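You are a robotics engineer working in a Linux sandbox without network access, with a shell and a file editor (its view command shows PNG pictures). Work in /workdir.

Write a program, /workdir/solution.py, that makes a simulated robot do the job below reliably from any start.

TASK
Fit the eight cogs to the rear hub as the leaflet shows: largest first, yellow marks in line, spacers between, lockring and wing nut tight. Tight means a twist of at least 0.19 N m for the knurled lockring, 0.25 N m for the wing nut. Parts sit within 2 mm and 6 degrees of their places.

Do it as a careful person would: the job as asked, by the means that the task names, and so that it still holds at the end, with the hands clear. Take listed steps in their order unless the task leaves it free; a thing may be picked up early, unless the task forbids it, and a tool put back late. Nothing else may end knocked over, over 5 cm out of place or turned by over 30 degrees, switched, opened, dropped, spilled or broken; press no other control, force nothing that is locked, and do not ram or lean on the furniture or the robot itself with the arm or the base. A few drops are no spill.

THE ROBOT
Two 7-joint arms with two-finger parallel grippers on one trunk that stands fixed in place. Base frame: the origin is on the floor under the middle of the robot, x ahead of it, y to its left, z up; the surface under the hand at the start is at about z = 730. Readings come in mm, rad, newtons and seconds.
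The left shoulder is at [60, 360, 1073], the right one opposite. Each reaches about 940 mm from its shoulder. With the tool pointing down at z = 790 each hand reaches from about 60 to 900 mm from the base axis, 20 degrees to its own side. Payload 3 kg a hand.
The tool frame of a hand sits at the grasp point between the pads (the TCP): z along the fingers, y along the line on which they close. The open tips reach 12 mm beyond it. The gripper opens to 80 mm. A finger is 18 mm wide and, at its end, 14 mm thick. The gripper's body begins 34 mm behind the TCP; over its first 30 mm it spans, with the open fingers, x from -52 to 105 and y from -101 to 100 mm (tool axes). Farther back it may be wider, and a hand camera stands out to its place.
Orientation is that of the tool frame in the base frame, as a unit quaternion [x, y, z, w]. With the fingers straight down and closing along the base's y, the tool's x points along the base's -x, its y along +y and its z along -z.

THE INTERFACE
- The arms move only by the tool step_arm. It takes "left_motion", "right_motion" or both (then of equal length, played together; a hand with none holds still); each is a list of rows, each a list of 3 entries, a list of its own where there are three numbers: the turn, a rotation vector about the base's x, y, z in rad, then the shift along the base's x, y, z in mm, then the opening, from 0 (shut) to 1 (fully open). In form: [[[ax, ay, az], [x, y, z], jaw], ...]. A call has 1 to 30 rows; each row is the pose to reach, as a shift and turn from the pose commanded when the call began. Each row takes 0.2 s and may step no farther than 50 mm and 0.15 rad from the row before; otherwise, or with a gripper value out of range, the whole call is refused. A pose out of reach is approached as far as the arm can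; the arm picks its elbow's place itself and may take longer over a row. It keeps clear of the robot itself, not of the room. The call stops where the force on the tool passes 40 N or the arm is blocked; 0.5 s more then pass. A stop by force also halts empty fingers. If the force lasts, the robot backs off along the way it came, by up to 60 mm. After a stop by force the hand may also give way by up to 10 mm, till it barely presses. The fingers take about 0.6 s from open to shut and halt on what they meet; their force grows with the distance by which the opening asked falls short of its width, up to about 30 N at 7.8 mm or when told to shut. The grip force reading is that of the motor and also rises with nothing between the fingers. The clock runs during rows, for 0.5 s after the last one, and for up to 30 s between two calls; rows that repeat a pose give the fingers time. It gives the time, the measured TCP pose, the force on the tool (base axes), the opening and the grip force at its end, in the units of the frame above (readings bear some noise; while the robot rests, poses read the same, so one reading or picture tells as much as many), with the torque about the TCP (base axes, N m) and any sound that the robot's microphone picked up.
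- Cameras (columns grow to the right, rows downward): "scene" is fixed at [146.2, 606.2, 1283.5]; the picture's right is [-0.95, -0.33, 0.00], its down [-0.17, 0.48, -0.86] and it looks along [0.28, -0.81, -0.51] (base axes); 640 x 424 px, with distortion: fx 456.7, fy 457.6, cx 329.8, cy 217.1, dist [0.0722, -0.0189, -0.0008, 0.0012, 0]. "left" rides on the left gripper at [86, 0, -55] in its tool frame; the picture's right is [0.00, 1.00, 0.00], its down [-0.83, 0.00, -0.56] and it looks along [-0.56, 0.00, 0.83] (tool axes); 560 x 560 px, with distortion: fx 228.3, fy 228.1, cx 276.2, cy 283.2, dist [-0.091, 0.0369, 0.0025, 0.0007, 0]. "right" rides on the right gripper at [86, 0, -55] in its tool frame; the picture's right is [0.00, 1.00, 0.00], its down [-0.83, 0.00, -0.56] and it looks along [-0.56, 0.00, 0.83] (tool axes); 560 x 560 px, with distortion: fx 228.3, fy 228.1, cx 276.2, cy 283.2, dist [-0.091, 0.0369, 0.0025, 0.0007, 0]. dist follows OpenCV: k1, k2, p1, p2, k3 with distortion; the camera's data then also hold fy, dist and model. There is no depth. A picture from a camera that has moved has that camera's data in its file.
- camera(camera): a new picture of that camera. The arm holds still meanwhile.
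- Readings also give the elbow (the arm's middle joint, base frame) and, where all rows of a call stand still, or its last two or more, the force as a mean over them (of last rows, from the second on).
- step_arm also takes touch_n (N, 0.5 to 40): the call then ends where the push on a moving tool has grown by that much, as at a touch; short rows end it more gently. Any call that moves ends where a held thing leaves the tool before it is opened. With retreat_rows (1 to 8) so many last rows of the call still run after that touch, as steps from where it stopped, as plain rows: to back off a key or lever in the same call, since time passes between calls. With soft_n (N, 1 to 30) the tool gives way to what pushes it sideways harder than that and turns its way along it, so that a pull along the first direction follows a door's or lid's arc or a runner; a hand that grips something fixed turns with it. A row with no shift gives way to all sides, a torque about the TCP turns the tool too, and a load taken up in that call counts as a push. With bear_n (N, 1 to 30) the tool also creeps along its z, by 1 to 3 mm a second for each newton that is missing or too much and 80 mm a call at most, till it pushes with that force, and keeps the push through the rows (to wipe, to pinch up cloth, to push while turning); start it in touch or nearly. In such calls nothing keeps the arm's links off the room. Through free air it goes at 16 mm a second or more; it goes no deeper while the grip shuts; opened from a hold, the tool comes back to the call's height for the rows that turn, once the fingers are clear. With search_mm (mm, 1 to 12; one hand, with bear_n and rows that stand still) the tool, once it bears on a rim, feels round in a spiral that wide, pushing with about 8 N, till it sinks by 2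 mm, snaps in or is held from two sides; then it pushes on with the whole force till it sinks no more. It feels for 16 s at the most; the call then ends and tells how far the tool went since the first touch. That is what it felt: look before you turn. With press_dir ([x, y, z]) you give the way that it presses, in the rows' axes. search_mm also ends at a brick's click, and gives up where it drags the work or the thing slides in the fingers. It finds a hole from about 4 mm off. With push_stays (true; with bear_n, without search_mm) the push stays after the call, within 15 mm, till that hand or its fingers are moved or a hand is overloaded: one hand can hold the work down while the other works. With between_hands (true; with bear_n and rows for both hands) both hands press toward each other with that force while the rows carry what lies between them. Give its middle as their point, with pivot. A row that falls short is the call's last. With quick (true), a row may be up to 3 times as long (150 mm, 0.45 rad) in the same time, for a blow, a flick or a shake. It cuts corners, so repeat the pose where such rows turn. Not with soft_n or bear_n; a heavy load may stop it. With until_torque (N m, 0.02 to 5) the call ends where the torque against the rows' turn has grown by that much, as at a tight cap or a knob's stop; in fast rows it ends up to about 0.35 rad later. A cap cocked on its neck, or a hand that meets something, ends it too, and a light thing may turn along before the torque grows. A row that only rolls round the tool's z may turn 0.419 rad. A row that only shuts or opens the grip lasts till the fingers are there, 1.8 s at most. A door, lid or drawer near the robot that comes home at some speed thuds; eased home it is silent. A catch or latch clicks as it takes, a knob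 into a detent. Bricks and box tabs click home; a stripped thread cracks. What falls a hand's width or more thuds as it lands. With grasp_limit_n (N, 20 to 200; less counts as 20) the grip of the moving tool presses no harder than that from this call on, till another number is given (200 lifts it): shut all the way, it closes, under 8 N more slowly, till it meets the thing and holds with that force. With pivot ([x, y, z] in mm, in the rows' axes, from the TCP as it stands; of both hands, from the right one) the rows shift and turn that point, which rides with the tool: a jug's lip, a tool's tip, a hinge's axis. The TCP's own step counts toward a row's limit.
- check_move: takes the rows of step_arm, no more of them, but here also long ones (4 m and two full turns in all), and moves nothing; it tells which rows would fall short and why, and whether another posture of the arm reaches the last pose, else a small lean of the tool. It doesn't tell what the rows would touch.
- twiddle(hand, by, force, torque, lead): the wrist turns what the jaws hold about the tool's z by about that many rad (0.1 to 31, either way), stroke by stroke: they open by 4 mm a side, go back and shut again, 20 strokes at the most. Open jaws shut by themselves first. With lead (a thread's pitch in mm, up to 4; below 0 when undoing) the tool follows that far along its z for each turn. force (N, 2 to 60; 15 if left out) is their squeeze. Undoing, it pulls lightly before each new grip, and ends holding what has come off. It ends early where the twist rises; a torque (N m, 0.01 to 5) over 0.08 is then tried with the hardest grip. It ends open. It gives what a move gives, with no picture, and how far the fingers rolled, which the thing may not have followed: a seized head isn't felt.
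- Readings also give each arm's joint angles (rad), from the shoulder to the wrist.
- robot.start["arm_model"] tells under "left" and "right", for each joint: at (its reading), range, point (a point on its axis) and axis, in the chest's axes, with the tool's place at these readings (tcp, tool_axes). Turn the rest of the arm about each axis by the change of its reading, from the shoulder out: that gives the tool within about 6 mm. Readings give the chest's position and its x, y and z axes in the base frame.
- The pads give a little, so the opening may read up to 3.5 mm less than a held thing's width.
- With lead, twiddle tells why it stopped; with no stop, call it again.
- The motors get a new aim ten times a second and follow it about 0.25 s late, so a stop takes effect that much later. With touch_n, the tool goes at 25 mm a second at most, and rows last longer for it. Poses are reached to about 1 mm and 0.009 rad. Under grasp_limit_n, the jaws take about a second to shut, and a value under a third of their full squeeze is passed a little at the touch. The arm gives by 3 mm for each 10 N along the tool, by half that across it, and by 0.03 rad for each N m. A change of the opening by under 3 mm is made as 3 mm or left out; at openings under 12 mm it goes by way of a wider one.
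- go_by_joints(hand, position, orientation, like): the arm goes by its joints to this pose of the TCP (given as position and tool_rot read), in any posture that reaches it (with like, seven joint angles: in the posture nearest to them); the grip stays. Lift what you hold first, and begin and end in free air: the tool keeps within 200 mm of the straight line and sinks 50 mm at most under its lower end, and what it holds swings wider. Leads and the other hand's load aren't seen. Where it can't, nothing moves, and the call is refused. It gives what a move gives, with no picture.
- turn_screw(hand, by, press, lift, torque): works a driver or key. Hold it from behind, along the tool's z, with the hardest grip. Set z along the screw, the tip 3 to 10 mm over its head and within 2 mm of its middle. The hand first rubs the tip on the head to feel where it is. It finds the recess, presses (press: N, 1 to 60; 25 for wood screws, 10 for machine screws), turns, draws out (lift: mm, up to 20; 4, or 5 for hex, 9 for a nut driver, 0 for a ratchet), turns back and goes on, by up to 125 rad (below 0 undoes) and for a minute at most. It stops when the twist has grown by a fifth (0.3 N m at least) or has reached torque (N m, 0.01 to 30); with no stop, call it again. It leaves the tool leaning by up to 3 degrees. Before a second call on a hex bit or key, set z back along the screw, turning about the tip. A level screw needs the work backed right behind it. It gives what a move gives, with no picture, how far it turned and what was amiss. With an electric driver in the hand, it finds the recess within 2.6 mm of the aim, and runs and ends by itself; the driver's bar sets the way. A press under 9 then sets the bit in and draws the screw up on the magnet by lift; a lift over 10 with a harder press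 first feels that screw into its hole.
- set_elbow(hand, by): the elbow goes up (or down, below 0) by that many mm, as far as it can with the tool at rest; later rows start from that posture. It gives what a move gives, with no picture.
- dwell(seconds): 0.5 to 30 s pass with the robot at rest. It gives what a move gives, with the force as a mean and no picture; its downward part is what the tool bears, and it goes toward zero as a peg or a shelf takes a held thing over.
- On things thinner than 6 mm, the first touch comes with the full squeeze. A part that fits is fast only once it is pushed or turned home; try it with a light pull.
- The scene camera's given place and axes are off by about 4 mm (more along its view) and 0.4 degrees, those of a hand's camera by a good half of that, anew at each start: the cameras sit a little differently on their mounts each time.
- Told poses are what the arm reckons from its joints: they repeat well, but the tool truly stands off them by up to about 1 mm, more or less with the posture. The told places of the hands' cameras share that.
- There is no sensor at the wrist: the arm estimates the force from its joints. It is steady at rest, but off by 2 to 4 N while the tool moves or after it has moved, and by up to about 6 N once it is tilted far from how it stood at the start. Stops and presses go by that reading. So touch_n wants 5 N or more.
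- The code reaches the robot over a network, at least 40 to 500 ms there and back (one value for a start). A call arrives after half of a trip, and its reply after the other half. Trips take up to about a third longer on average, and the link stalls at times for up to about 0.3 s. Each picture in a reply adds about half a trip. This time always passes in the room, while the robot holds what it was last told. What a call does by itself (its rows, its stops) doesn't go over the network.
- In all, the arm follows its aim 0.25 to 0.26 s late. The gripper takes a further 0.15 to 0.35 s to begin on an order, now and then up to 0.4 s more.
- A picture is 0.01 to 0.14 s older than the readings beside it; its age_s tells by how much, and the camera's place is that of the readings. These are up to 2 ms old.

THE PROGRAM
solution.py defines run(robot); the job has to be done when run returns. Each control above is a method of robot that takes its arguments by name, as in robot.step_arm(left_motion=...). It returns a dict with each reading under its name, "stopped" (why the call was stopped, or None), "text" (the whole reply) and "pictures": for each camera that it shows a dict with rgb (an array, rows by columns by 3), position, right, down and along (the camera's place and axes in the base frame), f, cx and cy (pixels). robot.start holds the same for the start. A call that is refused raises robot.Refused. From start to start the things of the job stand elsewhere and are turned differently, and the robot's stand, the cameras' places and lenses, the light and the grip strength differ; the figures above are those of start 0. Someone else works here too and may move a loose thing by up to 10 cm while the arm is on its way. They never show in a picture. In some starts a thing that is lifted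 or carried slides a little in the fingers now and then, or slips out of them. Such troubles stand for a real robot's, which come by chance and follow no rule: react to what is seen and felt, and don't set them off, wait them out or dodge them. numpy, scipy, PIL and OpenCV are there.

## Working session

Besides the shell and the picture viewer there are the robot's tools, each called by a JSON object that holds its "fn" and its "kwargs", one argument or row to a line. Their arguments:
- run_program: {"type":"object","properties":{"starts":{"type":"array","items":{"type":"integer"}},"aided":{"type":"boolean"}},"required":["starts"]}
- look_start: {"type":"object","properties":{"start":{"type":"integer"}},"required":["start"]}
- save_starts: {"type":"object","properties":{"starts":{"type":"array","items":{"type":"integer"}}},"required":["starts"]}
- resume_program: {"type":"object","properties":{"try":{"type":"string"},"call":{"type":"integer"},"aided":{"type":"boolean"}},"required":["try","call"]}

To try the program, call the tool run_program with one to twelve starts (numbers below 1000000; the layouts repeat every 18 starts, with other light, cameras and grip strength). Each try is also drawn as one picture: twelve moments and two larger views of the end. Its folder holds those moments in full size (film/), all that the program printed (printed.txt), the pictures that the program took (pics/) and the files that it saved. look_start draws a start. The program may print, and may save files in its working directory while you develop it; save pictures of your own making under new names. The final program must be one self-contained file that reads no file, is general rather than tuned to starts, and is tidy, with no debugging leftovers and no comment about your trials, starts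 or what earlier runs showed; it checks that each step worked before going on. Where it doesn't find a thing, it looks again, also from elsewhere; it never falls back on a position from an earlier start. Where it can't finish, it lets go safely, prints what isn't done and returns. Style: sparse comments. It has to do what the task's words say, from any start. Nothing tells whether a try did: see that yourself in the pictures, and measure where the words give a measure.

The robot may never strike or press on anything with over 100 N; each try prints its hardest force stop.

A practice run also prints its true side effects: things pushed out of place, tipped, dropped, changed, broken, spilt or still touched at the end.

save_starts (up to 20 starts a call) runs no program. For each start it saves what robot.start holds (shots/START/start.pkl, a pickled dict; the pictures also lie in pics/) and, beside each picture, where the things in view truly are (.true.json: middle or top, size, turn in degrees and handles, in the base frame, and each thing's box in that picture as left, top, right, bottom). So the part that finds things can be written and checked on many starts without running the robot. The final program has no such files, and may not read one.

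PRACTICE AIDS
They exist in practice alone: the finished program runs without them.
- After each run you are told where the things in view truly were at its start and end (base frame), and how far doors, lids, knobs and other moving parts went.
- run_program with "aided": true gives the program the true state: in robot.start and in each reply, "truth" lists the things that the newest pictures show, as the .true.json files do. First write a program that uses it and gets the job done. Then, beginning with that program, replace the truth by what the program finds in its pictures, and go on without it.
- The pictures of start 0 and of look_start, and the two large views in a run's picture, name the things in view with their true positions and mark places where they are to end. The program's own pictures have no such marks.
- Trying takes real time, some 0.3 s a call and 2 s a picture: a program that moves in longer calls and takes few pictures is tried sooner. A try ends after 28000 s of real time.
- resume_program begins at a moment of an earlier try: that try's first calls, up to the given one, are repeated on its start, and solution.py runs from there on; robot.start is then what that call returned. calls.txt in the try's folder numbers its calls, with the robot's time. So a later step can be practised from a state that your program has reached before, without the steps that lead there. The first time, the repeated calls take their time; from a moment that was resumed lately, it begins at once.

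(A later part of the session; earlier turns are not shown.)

```bash
cd /workdir; cat src/c_parts.py
```

```text
# ---------------------------------------------------------------- parts

TABLE = 730.0
MAT = TABLE + 9
BLOCK_TOP = TABLE + 23
FLANGE_TOP = TABLE + 98.5
FIRST_SEAT = TABLE + 105
FREEHUB_TOP = TABLE + 140.5
AXLE_TOP = TABLE + 176.5
OPEN = 80.0
CLEAR = 0.42  # the least quality of a sighting that counts
WORKSPACE = ((200, 800), (-620, 480))
TOOTH = ((0, 1.2, 1.5, 2.0, 2.5, 3.0, 3.5, 4.0, 4.5, 5.0, 5.5, 6.4),
         (1.45, 1.45, 0.8, -0.3, -1.4, -2.27, -2.9, -3.55, -3.9, -4.05, -4.17, -4.25))


class Part:
    """A ring with its origin in the middle. stand and seat: its height on the tray and on the hub."""
    teeth = 0
    holds = ((0, 9.0),)  # lean of the hand, and height of the TCP over the middle
    stroke = 0.0

    def __init__(self, name, radius, bore, height, colour, stand, seat):
        self.name, self.radius, self.bore, self.height, self.colour = name, radius, bore, height, colour
        self.stand, self.seat = stand, seat
        self.width = 2 * radius
        self.rims = (bore, radius)
        self.face = (bore + radius) / 2
        self.entry = (FREEHUB_TOP if bore > 8 else AXLE_TOP) + height / 2
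        self.outline = circle(radius, height / 2, height) + circle(bore, height / 2, height, hole=True)
        if height > 5:
            self.outline += shaft(radius, 2 - height / 2, height / 2 - 1)

    def edges(self, pose):
        return self.outline

    def spins(self, pose):
        """The turns about the upright that a search has to tell apart."""
        return [0]

    def face_on(self, view, pose):
        """The pose, turned about its axis to what the picture shows."""
        return pose

    def looks_right(self, view, pose):
        return view.share(self.colour, pose.place(circle(self.face, self.height / 2).points))

    def quality(self, view, pose):
        edges = self.edges(pose)
        shape = (agreement(view, edges, pose) + match(view, edges, pose, np.zeros((1, 3)))[0]) / 2
        return shape * min(1.0, 0.2 + self.looks_right(view, pose))

    def guesses(self, views, area, z, fallen):
        return [Pose(raised(xy, z)) for xy in ring_spots(views, area, z + self.height / 2, self.rims, self.colour, self.face)]

    def grip_yaws(self, pose):
        return pose.yaw + np.arange(0, 360, 15)

    def support(self, pose):
        """What it lies on in the tray, as upright cylinders (middle, radius, top)."""
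        return []

    def bulk(self, pose):
        return [(pose.p, self.radius, pose.p[2] + self.height / 2)]


def bearing(view, colour, pose, radii, z, order=1):
    """Turn about the pose's axis toward a patch of colour, and the share of a circle that the patch takes."""
    angles = np.radians(np.arange(0, 360, 3))
    points = pose.place(np.vstack([arc(r, angles, z).points for r in radii]))
    phase = np.tile(np.exp(1j * order * angles), len(radii))
    mean = np.mean(phase * view.shows(colour, points) * view.sees(points))
    return np.degrees(np.angle(mean)) / order, abs(mean)


class Cog(Part):
    """x runs along the yellow mark."""

    def __init__(self, teeth, seat):
        radius, pitch = 6.35 / np.sin(np.pi / teeth), 2 * np.pi / teeth
        super().__init__(f'{teeth}-tooth cog', radius + 1.45, 16.5, 1.6, STEEL, TABLE + 32, seat)
        self.teeth, self.width = teeth, 2 * self.radius * np.cos(np.radians(10))
        self.rims, self.face = (16.5,), 19.0
        self.holds = ((0, -8.8),) if self.width > OPEN else ((34, 7.5),) if seat < FREEHUB_TOP - 7 else ((0, 9.5),)

        def rim(a):
            return radius + np.interp(abs(wrap(a - np.pi / 2, pitch)) * radius, *TOOTH)
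        flank = np.array([0.5, 1.75, 2.2, 2.7, 3.3, 4.2, 5.2]) / radius
        flank = np.hstack([-flank[::-1], flank, pitch / 2])
        splines = np.arange(9)[:, None] * 40.0
        self.outline = (arc(rim, (np.pi / 2 + np.arange(teeth)[:, None] * pitch + flank).ravel(), 0.8, 1.6)
                        + arc(16, np.radians(splines + [-3, 3]).ravel(), 0.8, 1.6, hole=True)
                        + arc(17, np.radians(splines + [14, 20, 26]).ravel(), 0.8, 1.6, hole=True))

    def spins(self, pose):
        return np.arange(-3, 4) * 360 / self.teeth / 7

    def yellowness(self, view, pose):
        """How yellow the face is toward each tooth's turn, against the rest of it."""
        angles = np.arange(self.teeth) * 2 * np.pi / self.teeth
        points = pose.place(np.vstack([arc(r, angles, 0.8).points for r in np.linspace(18, self.radius - 6.5, 4)]))
        green = view.tints(points)[:, 1].reshape(4, -1)
        return ((green - np.median(green)) * view.sees(points).reshape(4, -1)).mean(0)

    def face_on(self, view, pose):
        return Pose(pose.p, pose.R @ turn(Z, self.yellowness(view, pose).argmax() * 360 / self.teeth))

    def grip_yaws(self, pose):
        return pose.yaw + np.arange(0, 360, 10 if self.width > OPEN else 20)

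    def support(self, pose):
        return [(pose.p, 20, pose.p[2] - 1), (pose.p, 15, pose.p[2] + 5)]


class Spacer(Part):
    """On the tray, x runs along the bar that it lies on."""

    def __init__(self, number, seat):
        super().__init__(f'spacer {number}', 21, 17.5, 3, RED, TABLE + 26.5, seat)
        self.holds = ((34, 7.5),) if seat < FREEHUB_TOP - 7 else ((0, 9.0),)

    def face_on(self, view, pose):
        return Pose(pose.p, pose.R @ turn(Z, bearing(view, WOOD, pose, (9, 12), -1.5, 2)[0]))

    def support(self, pose):
        return [(p, 7, pose.p[2] - 1.5) for p in pose.place(lattice((-17, -6, 6, 17), [0], [0]))]


class Lockring(Part):
    holds = ((0, 9.5),)
    stroke = 5.3


class Sleeve(Part):
    """It stands, or it lies with x up."""
    holds = ((20, 10.0), (34, 10.0), (50, 10.0), (0, 9.0))
    ends = np.radians(np.arange(-70, 71, 10))
    on_side = arc(9, ends, 9) + arc(9, ends, -9) + shaft(9, -8, 8) + shaft(9, -7, 7)

    def edges(self, pose):
        return self.on_side if toppled(pose) else self.outline

    def spins(self, pose):
        return np.arange(0, 180, 10) if toppled(pose) else [0]

    def looks_right(self, view, pose):
        if toppled(pose):
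            back = pose.place(np.vstack([arc(9, self.ends[3:-3], z).points for z in (-4, 0, 4)]))
            shading = np.linalg.norm(sample(view.grain, view.project(back)[None])[0], axis=1) * view.sees(back)
            return view.share(STEEL, back) * min(shading.mean() / 0.55, 1) ** 2 - 0.3
        return super().looks_right(view, pose) - view.share(WOOD, pose.place(circle(2.5, 9).points))

    def guesses(self, views, area, z, fallen):
        spots = ring_spots(views, area, z, (9.5, 10.5), STEEL, 4.0) if fallen else []
        return super().guesses(views, area, z, fallen) + [Pose(raised(xy, z), turn(Y, -90)) for xy in spots]

    def grip_yaws(self, pose):
        return heading(pose.R[:, 2]) + np.array([0, 180]) if toppled(pose) else super().grip_yaws(pose)


class Washer(Part):
    holds = ((0, 8.5), (20, 8.5))

    def looks_right(self, view, pose):
        on_peg = abs(pose.p[2] - self.stand) < 4
        peg = view.share(WOOD, pose.place(circle(2.5, 4).points)) if on_peg else 1
        return super().looks_right(view, pose) * min(0.2 + 2 * peg, 1)

    def support(self, pose):
        return [(pose.p, 7, pose.p[2] + 5)]


class WingNut(Part):
    """x runs along the wings."""
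    holds = ((0, 8.5), (20, 11.0), (34, 11.0))
    stroke = np.pi

    def face_on(self, view, pose):
        return Pose(pose.p, pose.R @ turn(Z, bearing(view, BRASS, pose, (15, 18, 21, 24), 9, 2)[0]))

    def grip_yaws(self, pose):
        return pose.yaw + np.array([0, 180])

    def bulk(self, pose):
        return [(p, 10, pose.p[2] + 16) for p in pose.place(lattice((-18, 0, 18), [0], [0]))]


def toppled(pose):
    return lean(pose.R) > 60


COGS = [Cog(teeth, FIRST_SEAT + 4.6 * k) for k, teeth in enumerate((21, 19, 17, 16, 15, 14, 13, 12))]
SPACERS = [Spacer(k + 1, FIRST_SEAT + 2.3 + 4.6 * k) for k in range(7)]
LOCKRING = Lockring('lockring', 20.3, 10.2, 14, STEEL, MAT + 7, TABLE + 142)
SLEEVE = Sleeve('sleeve', 9, 5.1, 18, STEEL, MAT + 9, TABLE + 151.5)
WASHER = Washer('washer', 11, 5.2, 2, STEEL, TABLE + 22, TABLE + 161.5)
NUT = WingNut('wing nut', 10, 5, 12, BRASS, MAT + 6, TABLE + 168.5)
ORDER = [part for pair in zip(COGS, SPACERS) for part in pair] + [COGS[-1], LOCKRING, SLEEVE, WASHER, NUT]

# the hub's frame: origin on top of the freehub, x toward its yellow stripe
BLOCK = join([line(raised(a, BLOCK_TOP - FREEHUB_TOP), raised(b, BLOCK_TOP - FREEHUB_TOP), 28) for a, b in
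              (((-45, -56), (-45, 56)), ((45, -56), (45, 56)), ((-41, 60), (41, 60)), ((-41, -60), (41, -60)))])
SPINDLE = (circle(14.25, 0, 10, hole=True) + circle(16.6, 0, 30) + circle(8, 2.5, 10) + shaft(17, -30, -1)
           + circle(4.3, AXLE_TOP - FREEHUB_TOP) + circle(4.3, AXLE_TOP - FREEHUB_TOP) + shaft(5, 4, 34))
HUB = BLOCK + SPINDLE + circle(29, FLANGE_TOP - FREEHUB_TOP, 3)


# ---------------------------------------------------------------- finding things

def around(p, reach):
    return (int(p[0] - reach), int(p[0] + reach)), (int(p[1] - reach), int(p[1] + reach))


def overlap(area, other, margin=0):
    return tuple((max(a, c - margin), min(b, d + margin)) for (a, b), (c, d) in zip(area, other))


def plan(view, area, z):
    """The picture redrawn from above at height z, one pixel to the millimetre, and where it is valid."""
    xs, ys = np.meshgrid(*(np.arange(*side, dtype=np.float32) for side in area), indexing='ij')
    uv = view.project(np.dstack([xs, ys, np.full_like(xs, z)]))
    return sample(view.tone, uv, cv2.INTER_CUBIC), cv2.erode(sample(view.free, uv), np.ones((5, 5)))


def ring_map(views, area, z, rims, colour=None, face=0.0):
    """How well circles at height z, with a colour at the radius face, fit round each point of an area."""
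    steps = span(int(max(*rims, face)) + 3, 1.0)
    offset = steps + 1j * steps[:, None]

    def band(radii):
        weight = sum(np.exp(-0.5 * ((abs(offset) - r) / 0.7) ** 2) for r in radii)
        return (weight / weight.sum()).astype(np.float32)
    want = (band(rims) * np.exp(2j * np.angle(offset))).astype(np.complex64)
    field = seen = painted = 0
    for view in views:
        tone, valid = plan(view, area, z)
        field += edge_field(tone) * valid[..., None]
        seen += valid
        painted += valid if colour is None else valid * (colour_of(tint(tone) - view.mat) == colour)
    count = np.maximum(cv2.filter2D(seen, -1, band(rims)) + 0.3, 1)
    edges = cv2.filter2D(field[..., 0], -1, want.real) + cv2.filter2D(field[..., 1], -1, want.imag)
    return edges / count * np.minimum(0.1 + cv2.filter2D(painted, -1, band([face])) / count, 1)


def peaks(score, area, count, floor):
    tops = np.argwhere((score == cv2.dilate(score, np.ones((11, 11)))) & (score > floor))
    return tops[np.argsort(-score[tuple(tops.T)])][:count] + [area[0][0], area[1][0]]


def best_view(views, p, radius):
    rim = p + circle(radius).points
    return max(views, key=lambda view: view.sees(rim).mean() ** 2 / np.linalg.norm(view.pose.p - p))


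def pin_down(view, part, pose, reach=3.0):
    """How well a part shows near a guess at the right height, and its pose."""
    turns = [Pose(pose.p, turn(Z, spin) @ pose.R) for spin in part.spins(pose)]
    pose = hunt(view, part.edges(pose), turns, lattice(span(reach, 1), span(reach, 1), [0]))
    pose = fit([view], part.edges(pose), pose, (3, 3, 0, 0, 0, 5 if len(turns) > 1 else 0))
    pose = part.face_on(view, pose)
    return part.quality(view, pose), pose


@lru_cache(maxsize=8)
def ring_spots(views, area, z, rims, colour, face):
    return peaks(ring_map(views, area, z, rims, colour, face), area, 10, 0.12)


def sightings(views, part, area, fallen):
    """Quality and pose of whatever looks like the part, on its stand or fallen onto something."""
    heights = {part.stand} | {floor + part.height / 2 for floor in (MAT, TABLE, BLOCK_TOP) if fallen}
    return [pin_down(best_view(views, pose.p, part.radius), part, pose)
            for z in heights for pose in part.guesses(tuple(views), area, z, fallen)]


def allot(claims):
    """Settle claims of (quality, part, pose) so that each spot goes to one part."""
    spots, table = [], {}
    for quality, part, pose in sorted(claims, key=lambda claim: -claim[0]):
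        same = [k for k, (p, radius) in enumerate(spots) if apart(p, pose.p) < radius]
        if not same:
            spots.append((pose.p, max(part.radius, 14)))
        table.setdefault((ORDER.index(part), same[0] if same else len(spots) - 1), (quality, pose))
    worth = np.zeros((len(ORDER), len(spots)))
    for cell, (quality, _) in table.items():
        worth[cell] = quality - CLEAR / 2
    return {ORDER[cell[0]]: table[cell] for cell in zip(*linear_sum_assignment(-worth)) if cell in table}


def hub_spot(views, area):
    score = sum(ring_map(views, area, z, rims) for z, rims in
                ((FLANGE_TOP, (29,)), (FREEHUB_TOP, (14.25, 16.75)), (AXLE_TOP, (4.3,)), (TABLE + 47, (29,))))
    return raised(peaks(score, area, 1, -np.inf)[0], FREEHUB_TOP)


def hub_edges(mounted, coarse=False):
    edges = HUB if coarse else SPINDLE
    return join([edges] + [part.outline.lifted(part.seat - FREEHUB_TOP) for part in mounted[-3:]
                           if coarse or part.seat > FREEHUB_TOP])


def hub_solids(hub, mounted):
    fixed = [(29, TABLE + 44, TABLE + 47), (11, TABLE + 47, FLANGE_TOP), (29, FLANGE_TOP - 3, FLANGE_TOP),
             (16.5, FLANGE_TOP, FREEHUB_TOP), (4.9, FREEHUB_TOP, AXLE_TOP - 0.5)]
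    fitted = [(part.radius - (3 if part.teeth else 0), part.seat - part.height / 2, part.seat + part.height / 2)
              for part in mounted]
    return [(hub.p, *solid) for solid in fixed + fitted]


def mat_area(views):
    blue = 0
    for view in views:
        tone, valid = plan(view, WORKSPACE, MAT)
        blue += valid * (colour_of(tint(tone) - view.mat) == BLUE)
    patches, labels = cv2.connectedComponents(cv2.morphologyEx(np.uint8(blue > 0.5), cv2.MORPH_OPEN, np.ones((9, 9))))
    if patches < 2:
        return WORKSPACE
    inside = np.argwhere(labels == 1 + np.bincount(labels.ravel())[1:].argmax()) + [WORKSPACE[0][0], WORKSPACE[1][0]]
    return tuple(map(tuple, np.percentile(inside, (0.2, 99.8), axis=0).T.astype(int).tolist()))


def leaflet_foot(views, mat):
    """For places along y, the x at which the bare table behind the mat ends."""
    (_, edge), (first, last) = mat
    area = ((edge + 12, edge + 150), (first, last))
    covered = 0
    for view in views:
        tone, valid = plan(view, area, TABLE)
        covered += valid * np.where(colour_of(tint(tone) - view.mat) == WOOD, -1, 1)
    covered = cv2.blur(np.float32(covered >= 0), (15, 9)) > 0.6
    covered[-1] = True
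    foot = cv2.erode(np.float32(covered.argmax(0))[None], np.ones((1, 41)))[0]
    return np.arange(first, last), edge + 10 + foot


def mat_tint(views, centre):
    points = np.vstack([raised(centre, MAT) + circle(radius).points for radius in (75, 90, 105)])
    return np.median(np.vstack([view.tints(points)[view.sees(points) > 0] for view in views]), 0)
```

```bash
cd /workdir; cat src/d_arm.py src/e_plan.py
```

```text
# ---------------------------------------------------------------- arms

CRUISE = TABLE + 220
STILL = (np.zeros(3), np.zeros(3))


class Setback(Exception):
    """A step that didn't work."""


def lean_and_yaw(R):
    swing = unit(np.cross(-Z, R[:, 2])) * np.arccos(np.clip(-R[2, 2], -1, 1))
    return swing, heading((Rotation.from_rotvec(-swing).as_matrix() @ R @ DOWN)[:, 0])


class Arm:
    def __init__(self, robot, side):
        self.robot, self.side, self.reply = robot, side, robot.start
        self.sign = 1 if side == 'left' else -1
        self.shoulder = np.array([60.0, 360 * self.sign, 1073])
        self.roll_range = robot.start['arm_model'][side]['range'][6]
        self.posture = self.joints
        self.jaw = OPEN
        self.eye = Eye(robot.start['pictures'][side], self.tool)

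    def reading(self, name):
        return np.array(self.reply[f'{self.side}_{name}'], float)

    @property
    def tool(self):
        return Pose(self.reading('position'), Rotation.from_quat(self.reading('tool_rot')).as_matrix())

    @property
    def width(self):
        return float(self.reading('width'))

    @property
    def joints(self):
        return self.reading('joint angles')

    def picture(self):
        return self.robot.camera(camera=self.side)['pictures'][self.side]

    def look(self):
        return self.eye.view(self.picture(), self.tool, self.width)

    def eased(self, p, R):
        """Tool axes, leaned outward as far as the wrist needs to stay off the shoulder."""
        out = unit((p - self.shoulder) * [1, 1, 0])
        for _ in range(4):
            room = np.linalg.norm(p - 207 * R[..., 2] - 88 * out - self.shoulder, axis=-1, keepdims=True)
            R = Rotation.from_rotvec(np.cross(Z, out) * np.maximum(228 - room, 0) / 207).as_matrix() @ R
        return R

    def wrist_roll(self, pose):
        """About where the last joint stands for a pose, in degrees."""
        swing, yaw = lean_and_yaw(pose.R)
        return self.sign * (self.unwound(yaw) - heading(pose.p - self.shoulder)) - 55 * min(np.linalg.norm(swing) / 0.6, 1)

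    def unwound(self, yaw):
        return wrap(yaw + 30 * self.sign) - 30 * self.sign

    def way(self, goal):
        """Places and axes from here to a goal, turning the way round that the last joint allows."""
        start = self.tool
        (swing, yaw), (last_swing, last_yaw) = lean_and_yaw(start.R), lean_and_yaw(goal.R)
        by_joint = heading(start.p - self.shoulder) + self.sign * np.degrees(self.joints[6])
        yaw = by_joint + wrap(yaw - by_joint)
        twist = wrap(last_yaw - yaw) if abs(wrap(last_yaw - yaw)) < 20 else self.unwound(last_yaw) - yaw
        t = np.linspace(0, 1, 120)[:, None]
        places = start.p + t * (goal.p - start.p)
        axes = (Rotation.from_rotvec(swing + t * (last_swing - swing))
                * Rotation.from_rotvec(np.radians(yaw + t * twist) * Z)).as_matrix() @ DOWN
        return places, self.eased(places, axes)

    def rows(self, steps):
        return {f'{self.side}_motion': [[by.tolist(), shift.tolist(), min(self.jaw / OPEN, 1.0)] for by, shift in steps]}

    def play(self, steps, **options):
        """Run steps of (turn, shift); False if they were stopped."""
        self.reply = self.robot.step_arm(**self.rows(steps), **options)
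        if 'left the tool' in (self.reply['stopped'] or ''):
            raise Setback('it slipped out of the fingers')
        return not self.reply['stopped']

    def move(self, goal, pace=45.0, rest=0, **options):
        """Go straight to a pose, pace mm to the row; False if stopped on the way."""
        for _ in range(4):
            start = self.tool
            places, axes = self.way(goal)
            path = np.vstack([np.zeros(6), np.hstack([rotvec(axes @ start.R.T), places - start.p])])
            turns, shifts = (np.linalg.norm(np.diff(half, axis=0), axis=1) for half in (path[:, :3], path[:, 3:]))
            due = np.hstack([0, np.cumsum(np.maximum(turns / 0.14, shifts / pace) + 1e-9)])
            until = due[due <= 20][-1]
            marks = np.linspace(0, until, int(np.ceil(until)) + 1)[1:]
            steps = [(row[:3], row[3:]) for row in np.stack([np.interp(marks, due, column) for column in path.T], 1)]
            if not self.play(steps + steps[-1:] * rest, **options):
                return False
            if until == due[-1]:
                break
        return True

    def reach(self, goal, pace=45.0, rest=0):
        if not self.move(goal, pace, rest) or np.linalg.norm(self.tool.p - goal.p) > 8:
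            raise Setback('the arm was held up')

    def settle(self, goal):
        if np.linalg.norm(self.tool.p - goal.p) > 0.3:
            self.move(goal, rest=1)

    def rise(self, z, pace=45.0):
        if self.tool.p[2] < z - 2:
            self.reach(Pose(raised(self.tool.p, z), self.tool.R), pace)

    def travel(self, goal, pace=45.0):
        """Go to a pose over the top of everything and come to rest there."""
        swung = np.linalg.norm(rotvec(goal.R @ self.tool.R.T))
        if apart(goal.p, self.tool.p) > 25 or swung > 0.3:
            self.rise(min(CRUISE, max(goal.p[2], CRUISE - 20)), pace)
            if goal.p[2] < CRUISE - 25:
                self.reach(Pose(raised(goal.p, CRUISE), goal.R), pace)
        self.reach(goal, pace, rest=2)

    def touch(self, goal, pace=5.0):
        """Go to a pose gently; how far short of it the tool stopped."""
        self.move(goal, pace, touch_n=8)
        return float(np.linalg.norm(self.tool.p - goal.p))

    def grip(self, jaw, **options):
        self.jaw = min(jaw, OPEN)
        self.play([STILL] * 3, **options)

    def shut(self):
        self.grip(0, grasp_limit_n=20)
        self.grip(0, grasp_limit_n=200)

    def feel(self):
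        """Feel for the fit and push down as far as it goes."""
        self.play([STILL] * 3, bear_n=5, search_mm=3, press_dir=[0, 0, -1])

    def roll(self, by, jaw, rate=0.41, then=None, **options):
        """Set the jaws, then roll about the tool's axis (clockwise from above) and end at a place."""
        self.jaw = jaw
        tool = self.tool
        steps = [(angle * tool.R[:, 2], np.zeros(3)) for angle in np.linspace(0, by, int(abs(by) / rate) + 2)]
        return self.play(steps if then is None else steps + [(steps[-1][0], then - tool.p)], **options)

    def roll_left(self):
        """How far the wrist can still roll clockwise."""
        low, high = self.roll_range
        return (self.joints[6] - low if self.sign > 0 else high - self.joints[6]) - 0.15


# ---------------------------------------------------------------- choosing a grip

LEAFLET_SLOPE = np.radians(65)


def filled(boxes, step):
    return np.vstack([lattice(*(np.linspace(a, b, int(abs(b - a) / step) + 2) for a, b in box)) for box in boxes])


PALM = filled([((-20, 20), (-101, 101), (-34, -106)), ((-27, 27), (-45, 45), (-42, -106)), ((-52, -27), (-16, 16), (-45, -80)),
               ((27, 75), (-12, 12), (-55, -90)), ((75, 105), (-22, 22), (-50, -81)), ((-40, 40), (-40, 40), (-110, -180))], 13)


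@lru_cache
def finger_points(shut, opened):
    boxes = [((-9, 9), (side * (shut / 2 + near), side * (opened / 2 + far)), z) for side in (-1, 1)
             for near, far, z in ((0, 14.6, (-5.5, 12)), (9, 20, (-13, -6)), (15, 27, (-34, -20)))]
    return filled(boxes, 6)


def level(v):
    return unit(v * [1, 1, 0])


def behind(R):
    """The level direction from the TCP away from the hand's camera."""
    return level(-R[:, 0] - R[:, 2])


class Grip:
    """A way to take a part: the tool's pose, the opening, and the level shift to come in from."""

    def __init__(self, arm, part, pose, yaw, hold, slide=0.0):
        tilt, rise = hold
        self.arm, self.choice = arm, (yaw - pose.yaw, hold, slide)
        self.jaw = min(part.width + 15, OPEN)
        self.fingers = finger_points(min(part.width, 75), self.jaw)
        p = pose.p + rise * Z + tilt / 24 * turn(Z, yaw)[:, 0]
        R = arm.eased(p, aim(yaw, tilt))
        self.bend = np.degrees(np.linalg.norm(rotvec(R @ aim(yaw, tilt).T)))
        floor = min(MAT, pose.p[2] - (part.radius if toppled(pose) else part.height / 2))
        self.tool = Pose(raised(p, max(p[2], floor + 0.5 - (self.fingers @ R[2]).min())), R)
        self.slide = slide * behind(R)
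        self.held = self.tool.inverse() @ pose
        if toppled(pose) and self.held.R[0, 2] < 0:
            self.held.R = self.held.R @ turn(X, 180)

    def gaps(self, solids, leaflet):
        """How near the hand comes to each solid, to the mat, and to the leaflet that leans back behind the mat."""
        shifts = [share * self.slide for share in ((0, 0.5, 1) if self.slide.any() else (0,))]
        palm, fingers = (np.vstack([self.tool.place(points) + shift for shift in shifts]) for points in (PALM, self.fingers))
        points = np.vstack([palm, fingers])
        before = np.interp(points[:, 1], *leaflet) - points[:, 0]
        gaps = [palm[:, 2].min() - MAT, (before * np.sin(LEAFLET_SLOPE) + (points[:, 2] - TABLE) * np.cos(LEAFLET_SLOPE)).min()]
        for centre, radius, top in solids:
            low = points[points[:, 2] < top + 10]
            if len(low) and apart(centre, self.tool.p) < 220:
                gaps.append(np.maximum(np.hypot(*(low[:, :2] - centre[:2]).T) - radius, low[:, 2] - top).min())
        return np.array(gaps)


def grips(arm, part, pose):
    flat = toppled(pose) or pose.p[2] < MAT + 4
    holds = ((0, 0.0),) if flat else part.holds
    slides = (36, -36) if part.width > OPEN else (22, -22) if part.width > OPEN - 5 else (0,)
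    return [Grip(arm, part, pose, yaw, hold, slide) for hold, yaw, slide in product(holds, part.grip_yaws(pose), slides)]


def over_hub(arm, part, held, hub, z):
    """The tool pose that holds a part level over the hub, with its middle at height z."""
    swing, yaw = lean_and_yaw(held.R.T)
    wanted = 90 * arm.sign if np.linalg.norm(swing) > 0.25 else 0
    return Pose(raised(hub.p, z), turn(Z, hub.yaw if part.teeth else wanted - yaw)) @ held.inverse()


def strain(arm, tool):
    """How awkward a pose is for an arm."""
    swing, yaw = lean_and_yaw(tool.R)
    roll = arm.wrist_roll(tool)
    easy = 85 * arm.sign if np.linalg.norm(swing) > 0.25 else 0
    return (wrap(yaw - easy) / 45) ** 2 / 2 + max(roll - 95, -185 - roll, 0) + max(apart(tool.p, arm.shoulder) - 680, 0) / 10
```

```bash
cd /workdir; cat src/f_job.py; cat dev/load.py; cat /tmp/p.py
```

```text
# ---------------------------------------------------------------- the job

class Job:
    def __init__(self, robot):
        self.robot = robot
        self.left, self.right = self.arms = Arm(robot, 'left'), Arm(robot, 'right')
        self.hub = self.mat = self.leaflet = None
        self.places, self.clarity = {}, {}
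        self.supports, self.mounted, self.duds = [], [], []

    # ---- looking

    def go(self, arm, goal, pace=45.0):
        """Travel, with the other hand out of the way."""
        other = self.right if arm is self.left else self.left
        line = goal.p[1] + 290 * other.sign
        if (line - other.tool.p[1]) * other.sign > 10:
            other.travel(Pose([self.hub.p[0], line, CRUISE + 30], other.tool.R))
        arm.travel(goal, pace)

    def look(self, arm):
        view = arm.look()
        view.solids = hub_solids(self.hub, self.mounted)
        return view

    def look_down(self, x, y, z):
        arm = self.left if y > self.hub.p[1] else self.right
        self.go(arm, Pose([x, y, z], aim(0, 34)))
        return self.look(arm)

    def survey(self):
        for x, y in ((570, 210), (480, 150), (640, 260)):
            views = []
            for arm in self.arms:
                arm.reach(Pose([x, y * arm.sign - 40, TABLE + 310], aim(0, 34)), rest=2)
                picture = arm.picture()
                arm.eye.calibrate([picture, self.robot.start['pictures'][arm.side]], arm.width)
                views.append(arm.eye.view(picture, arm.tool, arm.width))
            self.hub = Pose(hub_spot(views, WORKSPACE))
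            for arm, view in zip(self.arms, views):
                arm.eye.mat[:] = mat_tint([view], self.hub.p)
            self.mat = mat_area(views)
            if self.find_stripe():
                break
        else:
            raise Setback('the hub was not found')
        closer = [self.look_down(self.hub.p[0] + 50, self.hub.p[1] + y, CRUISE - 20) for y in (-100, -280, 100, 300)]
        self.leaflet = leaflet_foot(views + closer, self.mat)
        self.take_stock(closer, WORKSPACE, ORDER)
        self.search([part for part in ORDER if part not in self.places])
        spacers = sorted((self.places.pop(part) for part in SPACERS if part in self.places), key=lambda pose: apart(pose.p, self.hub.p))
        self.places.update(zip(SPACERS, spacers))
        self.clarity.update({part: 1.0 for part in SPACERS})
        self.supports = [solid for part, pose in self.places.items() if abs(pose.p[2] - part.stand) < 1
                         for solid in part.support(pose)]

    def find_stripe(self):
        for arm, yaw in ((self.right, 0), (self.right, 120), (self.left, -120)):
            self.go(arm, Pose(raised(self.hub.p, CRUISE), aim(yaw)))
            view = self.look(arm)
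            if not self.spot_hub([view], 12):
                return False
            stripe, share = max((bearing(view, YELLOW, self.hub, (17,), z) for z in (-10, -17, -24)), key=lambda b: b[1])
            if share > 0.025:
                turns = [Pose(self.hub.p, turn(Z, stripe + off)) for off in span(8, 2)]
                self.hub = hunt(view, BLOCK, turns, np.zeros((1, 3)))
                return self.spot_hub([view])
        return False

    def spot_hub(self, views, reach=3):
        """Bring the hub's pose up to date from the first view, and refine it with all."""
        hub = hunt(views[0], hub_edges(self.mounted, coarse=True), [self.hub], lattice(span(reach, 1), span(reach, 1), [0]))
        edges = hub_edges(self.mounted)
        for view in views:
            view.solids = hub_solids(hub, self.mounted)
        block = fit(views[:1], BLOCK, hub, (2, 2, 0, 0, 0, 2))
        if agreement(views[0], BLOCK, block) > 0.4:
            hub = Pose(hub.p, block.R)
        hub = fit(views, edges, Pose(raised(hub.p, FREEHUB_TOP), hub.R), (2, 2, 0.5 * (len(views) > 1), 0, 0, 0))
        if agreement(views[0], edges, hub) < 0.3:
            return False
        self.hub = hub
        return True

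    def take_stock(self, views, area, parts, fallen=False):
        """Note where these parts lie."""
        area = overlap(area, self.mat, 28)
        claims = [(self.clarity[part], part, pose) for part, pose in self.places.items() if part not in parts]
        seen = {}
        for part in parts:
            kind = SPACERS[0] if part in SPACERS else part
            if kind not in seen:
                seen[kind] = sightings(views, kind, area, fallen)
            shunned = [(self.hub.p, 30)] + [(p, 10) for dud, p in self.duds if dud is part]
            shunned += [(pose.p, 14) for _, other, pose in claims if other in SPACERS and other not in parts]
            claims += [(quality, part, pose) for quality, pose in seen[kind]
                       if quality > CLEAR and all(apart(pose.p, p) > reach for p, reach in shunned)]
        settled = allot(claims)
        self.clarity = {part: quality for part, (quality, _) in settled.items()}
        self.places = {part: pose for part, (_, pose) in settled.items()}

    def search(self, parts):
        """Look over the whole mat from lower down till these parts are found."""
        (near, far), (first, last) = self.mat
        for y, x in product(np.linspace(first + 80, last - 80, 4), (near + 110, far - 50)):
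            parts = [part for part in parts if part not in self.places]
            if not parts:
                return
            low = apart((x, y), self.hub.p) > 150 or abs(y - self.hub.p[1]) > 130
            view = self.look_down(x, y, TABLE + 140 if low else CRUISE - 20)
            self.take_stock([view], around(view.pose.p, 150), parts, fallen=True)

    # ---- taking a part

    def solids(self, part):
        hub = [(centre, radius, top) for centre, radius, _, top in hub_solids(self.hub, self.mounted)]
        block = [(p, 24, BLOCK_TOP) for p in self.hub.place(lattice((-25, 0, 25), (-40, -13, 13, 40), [0]))]
        others = [solid for other, pose in self.places.items() if other is not part for solid in other.bulk(pose)]
        return hub + block + others + self.supports

    def choose(self, part, pose, tried):
        solids = self.solids(part)

        def awkwardness(grip):
            place = over_hub(grip.arm, part, grip.held, self.hub, part.entry)
            if part.width > OPEN:
                return abs(wrap(lean_and_yaw(place.R)[1] + 90)) / 5
            across = (pose.p[1] - self.hub.p[1]) * grip.arm.sign < 0
            rank = part.holds.index(grip.choice[1]) if grip.choice[1] in part.holds else 0
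            return (strain(grip.arm, grip.tool) + strain(grip.arm, place) + 3 * across + rank + grip.bend / 3
                    + 0.5 * (grip.choice[2] < 0) + 4 * tried.count((grip.arm, grip.choice[1:])))

        arms = [self.left] if part.width > OPEN else self.arms
        best, least = None, np.inf
        for cost, grip in sorted(((awkwardness(grip), grip) for arm in arms for grip in grips(arm, part, pose)),
                                 key=lambda item: item[0]):
            if cost < least:
                cost += (np.maximum(7 - grip.gaps(solids, self.leaflet), 0) ** 2).sum() / 5
                best, least = (grip, cost) if cost < least else (best, least)
        return best

    def approach(self, part, tried):
        """Hover over a part and see it from close; the grip for it."""
        for _ in range(4):
            if part not in self.places:
                self.search([part])
            if part not in self.places:
                raise Setback('it was not found')
            expected = self.places[part]
            grip = self.choose(part, expected, tried)
            arm = grip.arm
            arm.jaw = grip.jaw
            self.go(arm, Pose(raised(grip.tool.p + grip.slide, expected.p[2] + 52), grip.tool.R))
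            view = self.look(arm)
            quality, pose = pin_down(view, part, expected, 4)
            if quality > CLEAR:
                self.places[part] = pose
                yaw = min(part.grip_yaws(pose), key=lambda a: abs(wrap(a - expected.yaw - grip.choice[0])))
                if abs(wrap(yaw - expected.yaw - grip.choice[0])) < 12:
                    return Grip(arm, part, pose, yaw, *grip.choice[1:])
            else:
                self.take_stock([view], around(expected.p, 120), [part], fallen=True)
                if part not in self.places:
                    self.duds.append((part, expected.p))
        raise Setback('it was not where it seemed to be')

    def take(self, part, grip):
        arm, forked = grip.arm, part.width > OPEN
        short = arm.touch(grip.tool.moved(grip.slide))
        if grip.slide.any() and short < 2.5:
            arm.settle(grip.tool.moved(grip.slide))
            short = arm.touch(grip.tool, 3)
        if short > 2.5:
            raise Setback('the fingers met something beside it')
        if forked:
            arm.grip(75)
        else:
            arm.shut()
            if abs(arm.width - part.width + 0.7) > 1.8:
                arm.grip(grip.jaw)
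                raise Setback(f'the fingers closed to {arm.width:.0f} mm')
        held = Pose(grip.held.p * [1, 0, 1], grip.held.R)
        arm.reach(arm.tool.moved(16 * Z), pace=2 if forked else 5)
        del self.places[part]
        return held

    # ---- putting it on

    def in_hand(self, view, part, guess, tool):
        """The pose of a held part, which may have slid or swung between the pads; None if it doesn't show."""
        swings = [Pose(guess.p, turn(tool.R[:, 1], angle) @ guess.R) for angle in span(24, 4)]
        pose = hunt(view, part.outline, swings, lattice(span(6, 1.5), [0], span(6, 1.5)) @ tool.R.T)
        poses = [fit([view], part.outline, start, (2, 2, 2, turns, turns, 3 * bool(part.teeth)))
                 for start, turns in ((guess, 0), (pose, 3))]
        steady, swung = (part.quality(view, pose) for pose in poses)
        if max(steady, swung) < 0.3:
            return None
        return poses[swung > steady + 0.04]

    def line_up(self, arm, part, held):
        """Bring a held part right over the axle; its pose in the hand."""
        views = []
        for back in (70, 0):
            goal = over_hub(arm, part, held, self.hub, AXLE_TOP + 18 + part.height / 2)
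            goal = goal.moved(back * behind(goal.R))
            if back:
                self.go(arm, goal, 15 if part.width > OPEN else 45)
            else:
                arm.reach(goal, 15, rest=2)
            view = self.look(arm)
            view.solids = []
            pose = self.in_hand(view, part, arm.tool @ held, arm.tool)
            if pose is None and not abs(arm.width - part.width) < 3:
                raise Setback('it is no longer in the hand')
            pose = pose or arm.tool @ held
            held = arm.tool.inverse() @ pose
            hide(view, part, pose)
            views.append(view)
            if not self.spot_hub(views) and not self.spot_hub(views, 25):
                raise Setback('the hub has moved')
        return held

    def thread_on(self, arm, part, held, line_up):
        """Feel a held part onto the hub and lower it as far as the hand can go."""
        for twist in (0, 1.5, -1.5, 0):
            held = line_up(arm, part, held)
            hub = Pose(self.hub.p, turn(Z, twist) @ self.hub.R)
            start = over_hub(arm, part, held, hub, part.entry + 2.5 + hub.p[2] - FREEHUB_TOP)
            if arm.touch(start) < 4:
                arm.settle(start)
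                arm.feel()
                if self.deep_enough(arm, part, held):
                    return held
            arm.reach(Pose(raised(arm.tool.p, start.p[2] + 12), arm.tool.R), pace=5)
        raise Setback('it would not go on')

    def deep_enough(self, arm, part, held):
        tool = arm.tool
        middle = (tool @ held).p
        z = middle[2] - self.hub.p[2] + FREEHUB_TOP
        if part.stroke:
            return z < part.entry + 1.5 and apart(middle, self.hub.p) < 2.5
        fingers_below = middle[2] - tool.place(finger_points(arm.width, arm.width))[:, 2].min()
        palm_on_axle = tool.R[2, 2] < -0.97 and tool.p[2] < AXLE_TOP - 31
        return z < part.entry - 2.6 and (z < part.seat + fingers_below + 1.5 or palm_on_axle)

    def hand_over(self, part, held):
        """The widest cog rides in the left hand's fork till the right hand has pinched its rim."""
        giver, taker = self.arms
        level_hand = aim(90, -90, 90)
        taker.jaw = 24
        taker.travel(Pose(raised(self.hub.p - 200 * Y, CRUISE + 30), aim(0)))
        taker.reach(Pose(raised(self.hub.p - 200 * Y, CRUISE), level_hand))
        held = self.line_up(giver, part, held)
        if giver.touch(over_hub(giver, part, held, self.hub, FREEHUB_TOP + 16)) > 2.5:
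            raise Setback('it caught on the axle')
        pinch = Pose((giver.tool @ held).p - 35 * Y + 0.5 * Z, level_hand)
        taker.reach(pinch.moved(-55 * Y))
        if taker.touch(pinch) > 3:
            raise Setback('the other hand could not reach it')
        taker.grip(0)
        if not 0.6 < taker.width < 4:
            raise Setback('the other hand missed it')
        held = taker.tool.inverse() @ giver.tool @ held
        giver.grip(OPEN)
        giver.reach(giver.tool.moved(-1.5 * Z))
        giver.reach(giver.tool.moved(40 * Y), pace=5)
        giver.reach(giver.tool.moved(60 * Y + 65 * Z))
        giver.reach(Pose(raised(self.hub.p + 80 * Y, CRUISE - 10), aim(90, 34)))
        giver.reach(Pose(raised(self.hub.p + 50 * Y, AXLE_TOP + 20), aim(90, 34)), rest=2)
        self.thread_on(taker, part, held, self.watch_pinched)
        taker.reach(taker.tool.moved(6 * Z), pace=3)
        taker.grip(12)
        taker.reach(taker.tool.moved(-40 * Y), pace=5)
        taker.reach(taker.tool.moved(-90 * Y + 30 * Z))
        taker.reach(Pose(raised(self.hub.p - 220 * Y, CRUISE + 40), level_hand))
        taker.reach(Pose(taker.tool.p, aim(0)))

    def watch_pinched(self, arm, part, held):
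        view = self.look(self.left)
        view.solids = []
        view.blank(arm.tool.place(finger_points(0, 4)))
        pose = self.in_hand(view, part, arm.tool @ held, arm.tool)
        if pose is None:
            raise Setback('it is no longer in the hand')
        hide(view, part, pose)
        self.spot_hub([view])
        return arm.tool.inverse() @ pose

    def screw_down(self, arm, part, held):
        """Turn a threaded part home, stroke by stroke."""
        pose = arm.tool @ held
        rise, wide = part.holds[0][1], 68 if part is NUT else 52
        z = pose.p[2] + rise
        if lean(arm.tool.R @ DOWN) > 2:
            arm.grip(wide)
            arm.reach(Pose(raised(pose.p, z), aim(wrap(pose.yaw, 180))), pace=5)
        for _ in range(int((part.entry - part.seat + 3) * 2 * np.pi / part.stroke)):
            stroke = min(arm.roll_left(), part.stroke)
            if stroke > 0.3:
                if not arm.roll(stroke, 0, until_torque=0.22):
                    return self.tighten(arm, part, wide)
                z = max(z - stroke / (2 * np.pi), part.seat + rise - 0.5)
            arm.roll(-part.stroke, wide, then=raised(pose.p, z))
        raise Setback('it does not get tight')

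    def tighten(self, arm, part, wide):
        arm.roll(0.001, wide)

    def mount(self, part, tried):
        grip = self.approach(part, tried)
        tried.append((grip.arm, grip.choice[1:]))
        arm, held = grip.arm, self.take(part, grip)
        if part.width > OPEN:
            self.hand_over(part, held)
        else:
            held = self.thread_on(arm, part, held, self.line_up)
            if part.stroke:
                self.screw_down(arm, part, held)
            else:
                arm.move(arm.tool.moved(Z))
                arm.grip(arm.width + 10)
        arm.rise(CRUISE - 15)
        self.check(arm, part)
        self.mounted.append(part)

    def check(self, arm, part):
        arm.jaw = OPEN
        arm.reach(Pose(raised(self.hub.p + 30 * behind(arm.tool.R), CRUISE - 10), arm.tool.R), rest=2)
        view = self.look(arm)

    def fit_part(self, part):
        tried = []
        for attempts_left in (3, 2, 1, 0):
            try:
                return self.mount(part, tried)
            except (Setback, self.robot.Refused) as why:
                print(f'{part.name}: {why}')
                if not attempts_left:
                    raise
                for arm in self.arms:
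                    arm.grip(OPEN if arm.width > 65 else arm.width + 12)
                    arm.rise(CRUISE, pace=15)

    def stand_clear(self):
        for arm in self.arms:
            arm.jaw = OPEN
            arm.rise(CRUISE + 30)
            arm.move(Pose([480, 300 * arm.sign - 60, CRUISE + 80], aim(0)))


def hide(view, part, pose):
    faces = [-part.height / 2, part.height / 2]
    reach = 28 if part is NUT else part.radius + 1
    hole = pose.place(circle(part.bore - 1.5).points) if part.height < 5 else None
    view.blank(pose.place(np.vstack([circle(reach, z).points for z in faces])), hole)


def run(robot):
    job = Job(robot)
    try:
        job.survey()
        for part in ORDER:
            job.fit_part(part)
    except (Setback, robot.Refused) as why:
        print(f'Not fitted ({why}):', ', '.join(part.name for part in ORDER if part not in job.mounted))
    job.stand_clear()
import glob,sys,pickle,json,os
sys.path.insert(0,'/workdir/dev')
for _f in sorted(glob.glob('/workdir/src/[a-y]_*.py')): exec(compile(open(_f).read(),_f,'exec'))
from cam import save,grid,bright
np.set_printoptions(suppress=True,linewidth=200,precision=2)
STARTS=(18,20,21,22,24,26,29,31,34,35)
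COGT={21:(-35,215,-80),19:(-140,310,-115),17:(80,215,-60),16:(80,320,-105),15:(-148,200,-90),14:(-35,325,-70),13:(80,120,-125),12:(-35,112,-75)}
SP=[(-80,-125),(70,-125),(-5,-165),(70,-205),(-5,-245),(70,-285),(-5,-325)]
def loadpic(png):
    d=json.load(open(png[:-4]+'.json')); d['rgb']=cv2.imread(png)[:,:,::-1].copy(); return d
def start_eyes(n):
    st=pickle.load(open(f'/workdir/shots/{n%18}/start.pkl','rb'))
    return st,{s:Eye(st['pictures'][s],Pose(st[s+'_position'],Rotation.from_quat(st[s+'_tool_rot']).as_matrix())) for s in('left','right')}
def dataset(n):
    d=pickle.load(open(f'/workdir/runs/018_start{n}/views.pkl','rb')); st,eyes=start_eyes(n); d['eyes']=eyes; d['q']={}
    for s,e in eyes.items():
        V=[v for v in d['views'] if v['side']==s]
        d['q'][s]=e.calibrate([v['pic'] for v in V[:3]],V[0]['width'])
    d['V']=[eyes[v['side']].view(v['pic'],toolof(v['pic'],v['side']),v['width']) for v in d['views']]
    for s,e in eyes.items(): e.mat[:]=mat_tint([v for v,u in zip(d['V'],d['views']) if u['side']==s][:1],d['H'])
    return d
def overlay(view,placed,up=Z,scale=3,pad=12,box=None,g=0.6):
    uv,n,w=trace(view,placed,up)
    lo=np.clip(uv.min(0)-pad,0,540).astype(int); hi=np.clip(uv.max(0)+pad,20,560).astype(int)
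    if box is not None: m=np.clip((lo+hi)//2,box//2,560-box//2); lo,hi=m-box//2,m+box//2
    im=cv2.resize(bright(view.rgb[lo[1]:hi[1],lo[0]:hi[0]],g),None,fx=scale,fy=scale,interpolation=cv2.INTER_CUBIC)
    for a,ww in zip(uv,w): cv2.circle(im,tuple(((a-lo+.5)*scale).astype(int).tolist()),1,(0,255,0) if ww>0.3 else (255,0,255) if ww>0 else (0,0,255),-1)
    return im

_a=np.radians(34.18); MOUNT=Pose([85.7,0,-55.1],np.array([[0,1,0],[-np.cos(_a),0,-np.sin(_a)],[-np.sin(_a),0,np.cos(_a)]]).T)
def campose(p): return Pose(p['position'],Rotation.from_matrix(np.array([p['right'],p['down'],p['along']],float).T).as_matrix())
def toolof(pic,side): return (campose(pic)@MOUNT.inverse()).moved([0.8,0.4,1.35] if side=='right' else [0,0,-0.2])
def runeyes(folder):
    eyes={}
    for s in('left','right'):
        p=loadpic(f'{folder}/pics/000_{s}.png'); eyes[s]=Eye(p,toolof(p,s)); eyes[s].q=eyes[s].calibrate([p],80); eyes[s].mat[:]=(-0.31,0.03)
    return eyes
exec(open('/workdir/dev/load.py').read())
import time
SL=[(-171,39),(-109,164),(-60,265),(123,-12),(-215,-182),(98,-77),(115,33),(78,-25),(11,178),(-162,-136),(79,34),(5,305),(36,189),(-97,-172),(-104,270),(-85,-321),(-38,158),(-182,253)]
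ABS=[(309,-126),(371,99),(420,200),(653,-27),(265,-247),(578,-242),(695,-82),(658,-40),(491,113),(318,-201),(559,-31),(485,240),(516,124),(383,-237),(376,255),(395,-386),(542,93),(348,88)]
class R: pass
def mk(n):
    r=R(); r.start=pickle.load(open(f'/workdir/shots/{n}/start.pkl','rb')); j=Job(r)
    H=np.array([*np.subtract(ABS[n],SL[n]),0.]); j.hub=Pose(raised(H,FREEHUB_TOP),turn(Z,180)); j.mat=((H[0]-195,H[0]+122),(H[1]-365,H[1]+380))
    for c in COGS: x,y,a=COGT[c.teeth]; j.places[c]=Pose(H+[x,y,c.stand],turn(Z,a-90))
    for s,(x,y) in zip(SPACERS,sorted(SP,key=lambda p:np.hypot(*p))): j.places[s]=Pose(H+[x,y,s.stand],turn(Z,90))
    j.places[LOCKRING]=Pose(H+[-140,100,746]); j.places[WASHER]=Pose(H+[-140,-60,752]); j.places[NUT]=Pose(H+[-160,-270,745],turn(Z,n*25))
    j.places[SLEEVE]=Pose(H+[*SL[n],748]) if n!=4 else Pose(H+[*SL[n],739],turn(Y,-90))
    j.supports=[s for p,q in j.places.items() for s in p.support(q)]
    return j,H
if __name__=='__main__':
  base=None
  for n in range(18):
    j,H=mk(n); out=[]; t=time.time()
    for part in ORDER:
        g=j.choose(part,j.places[part],[]); pl=over_hub(g.arm,part,g.held,j.hub,900)
        sw,y=lean_and_yaw(g.tool.R); sw2,y2=lean_and_yaw(pl.R)
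        out.append('%s %s y%d t%d s%d>y%d t%d g%.0f'%(part.name[:2]+part.name[-1],g.arm.side[0],round(y),round(np.degrees(np.linalg.norm(sw))),g.choice[2],round(y2),round(np.degrees(np.linalg.norm(sw2))),min(g.gaps(j.solids(part),j.mat).min(),7)))
        del j.places[part]; j.mounted.append(part)
    print(n,H[:2],round(time.time()-t,1),' | '.join(o for i,o in enumerate(out) if base is None or o!=base[i]))
    base=base or out
```

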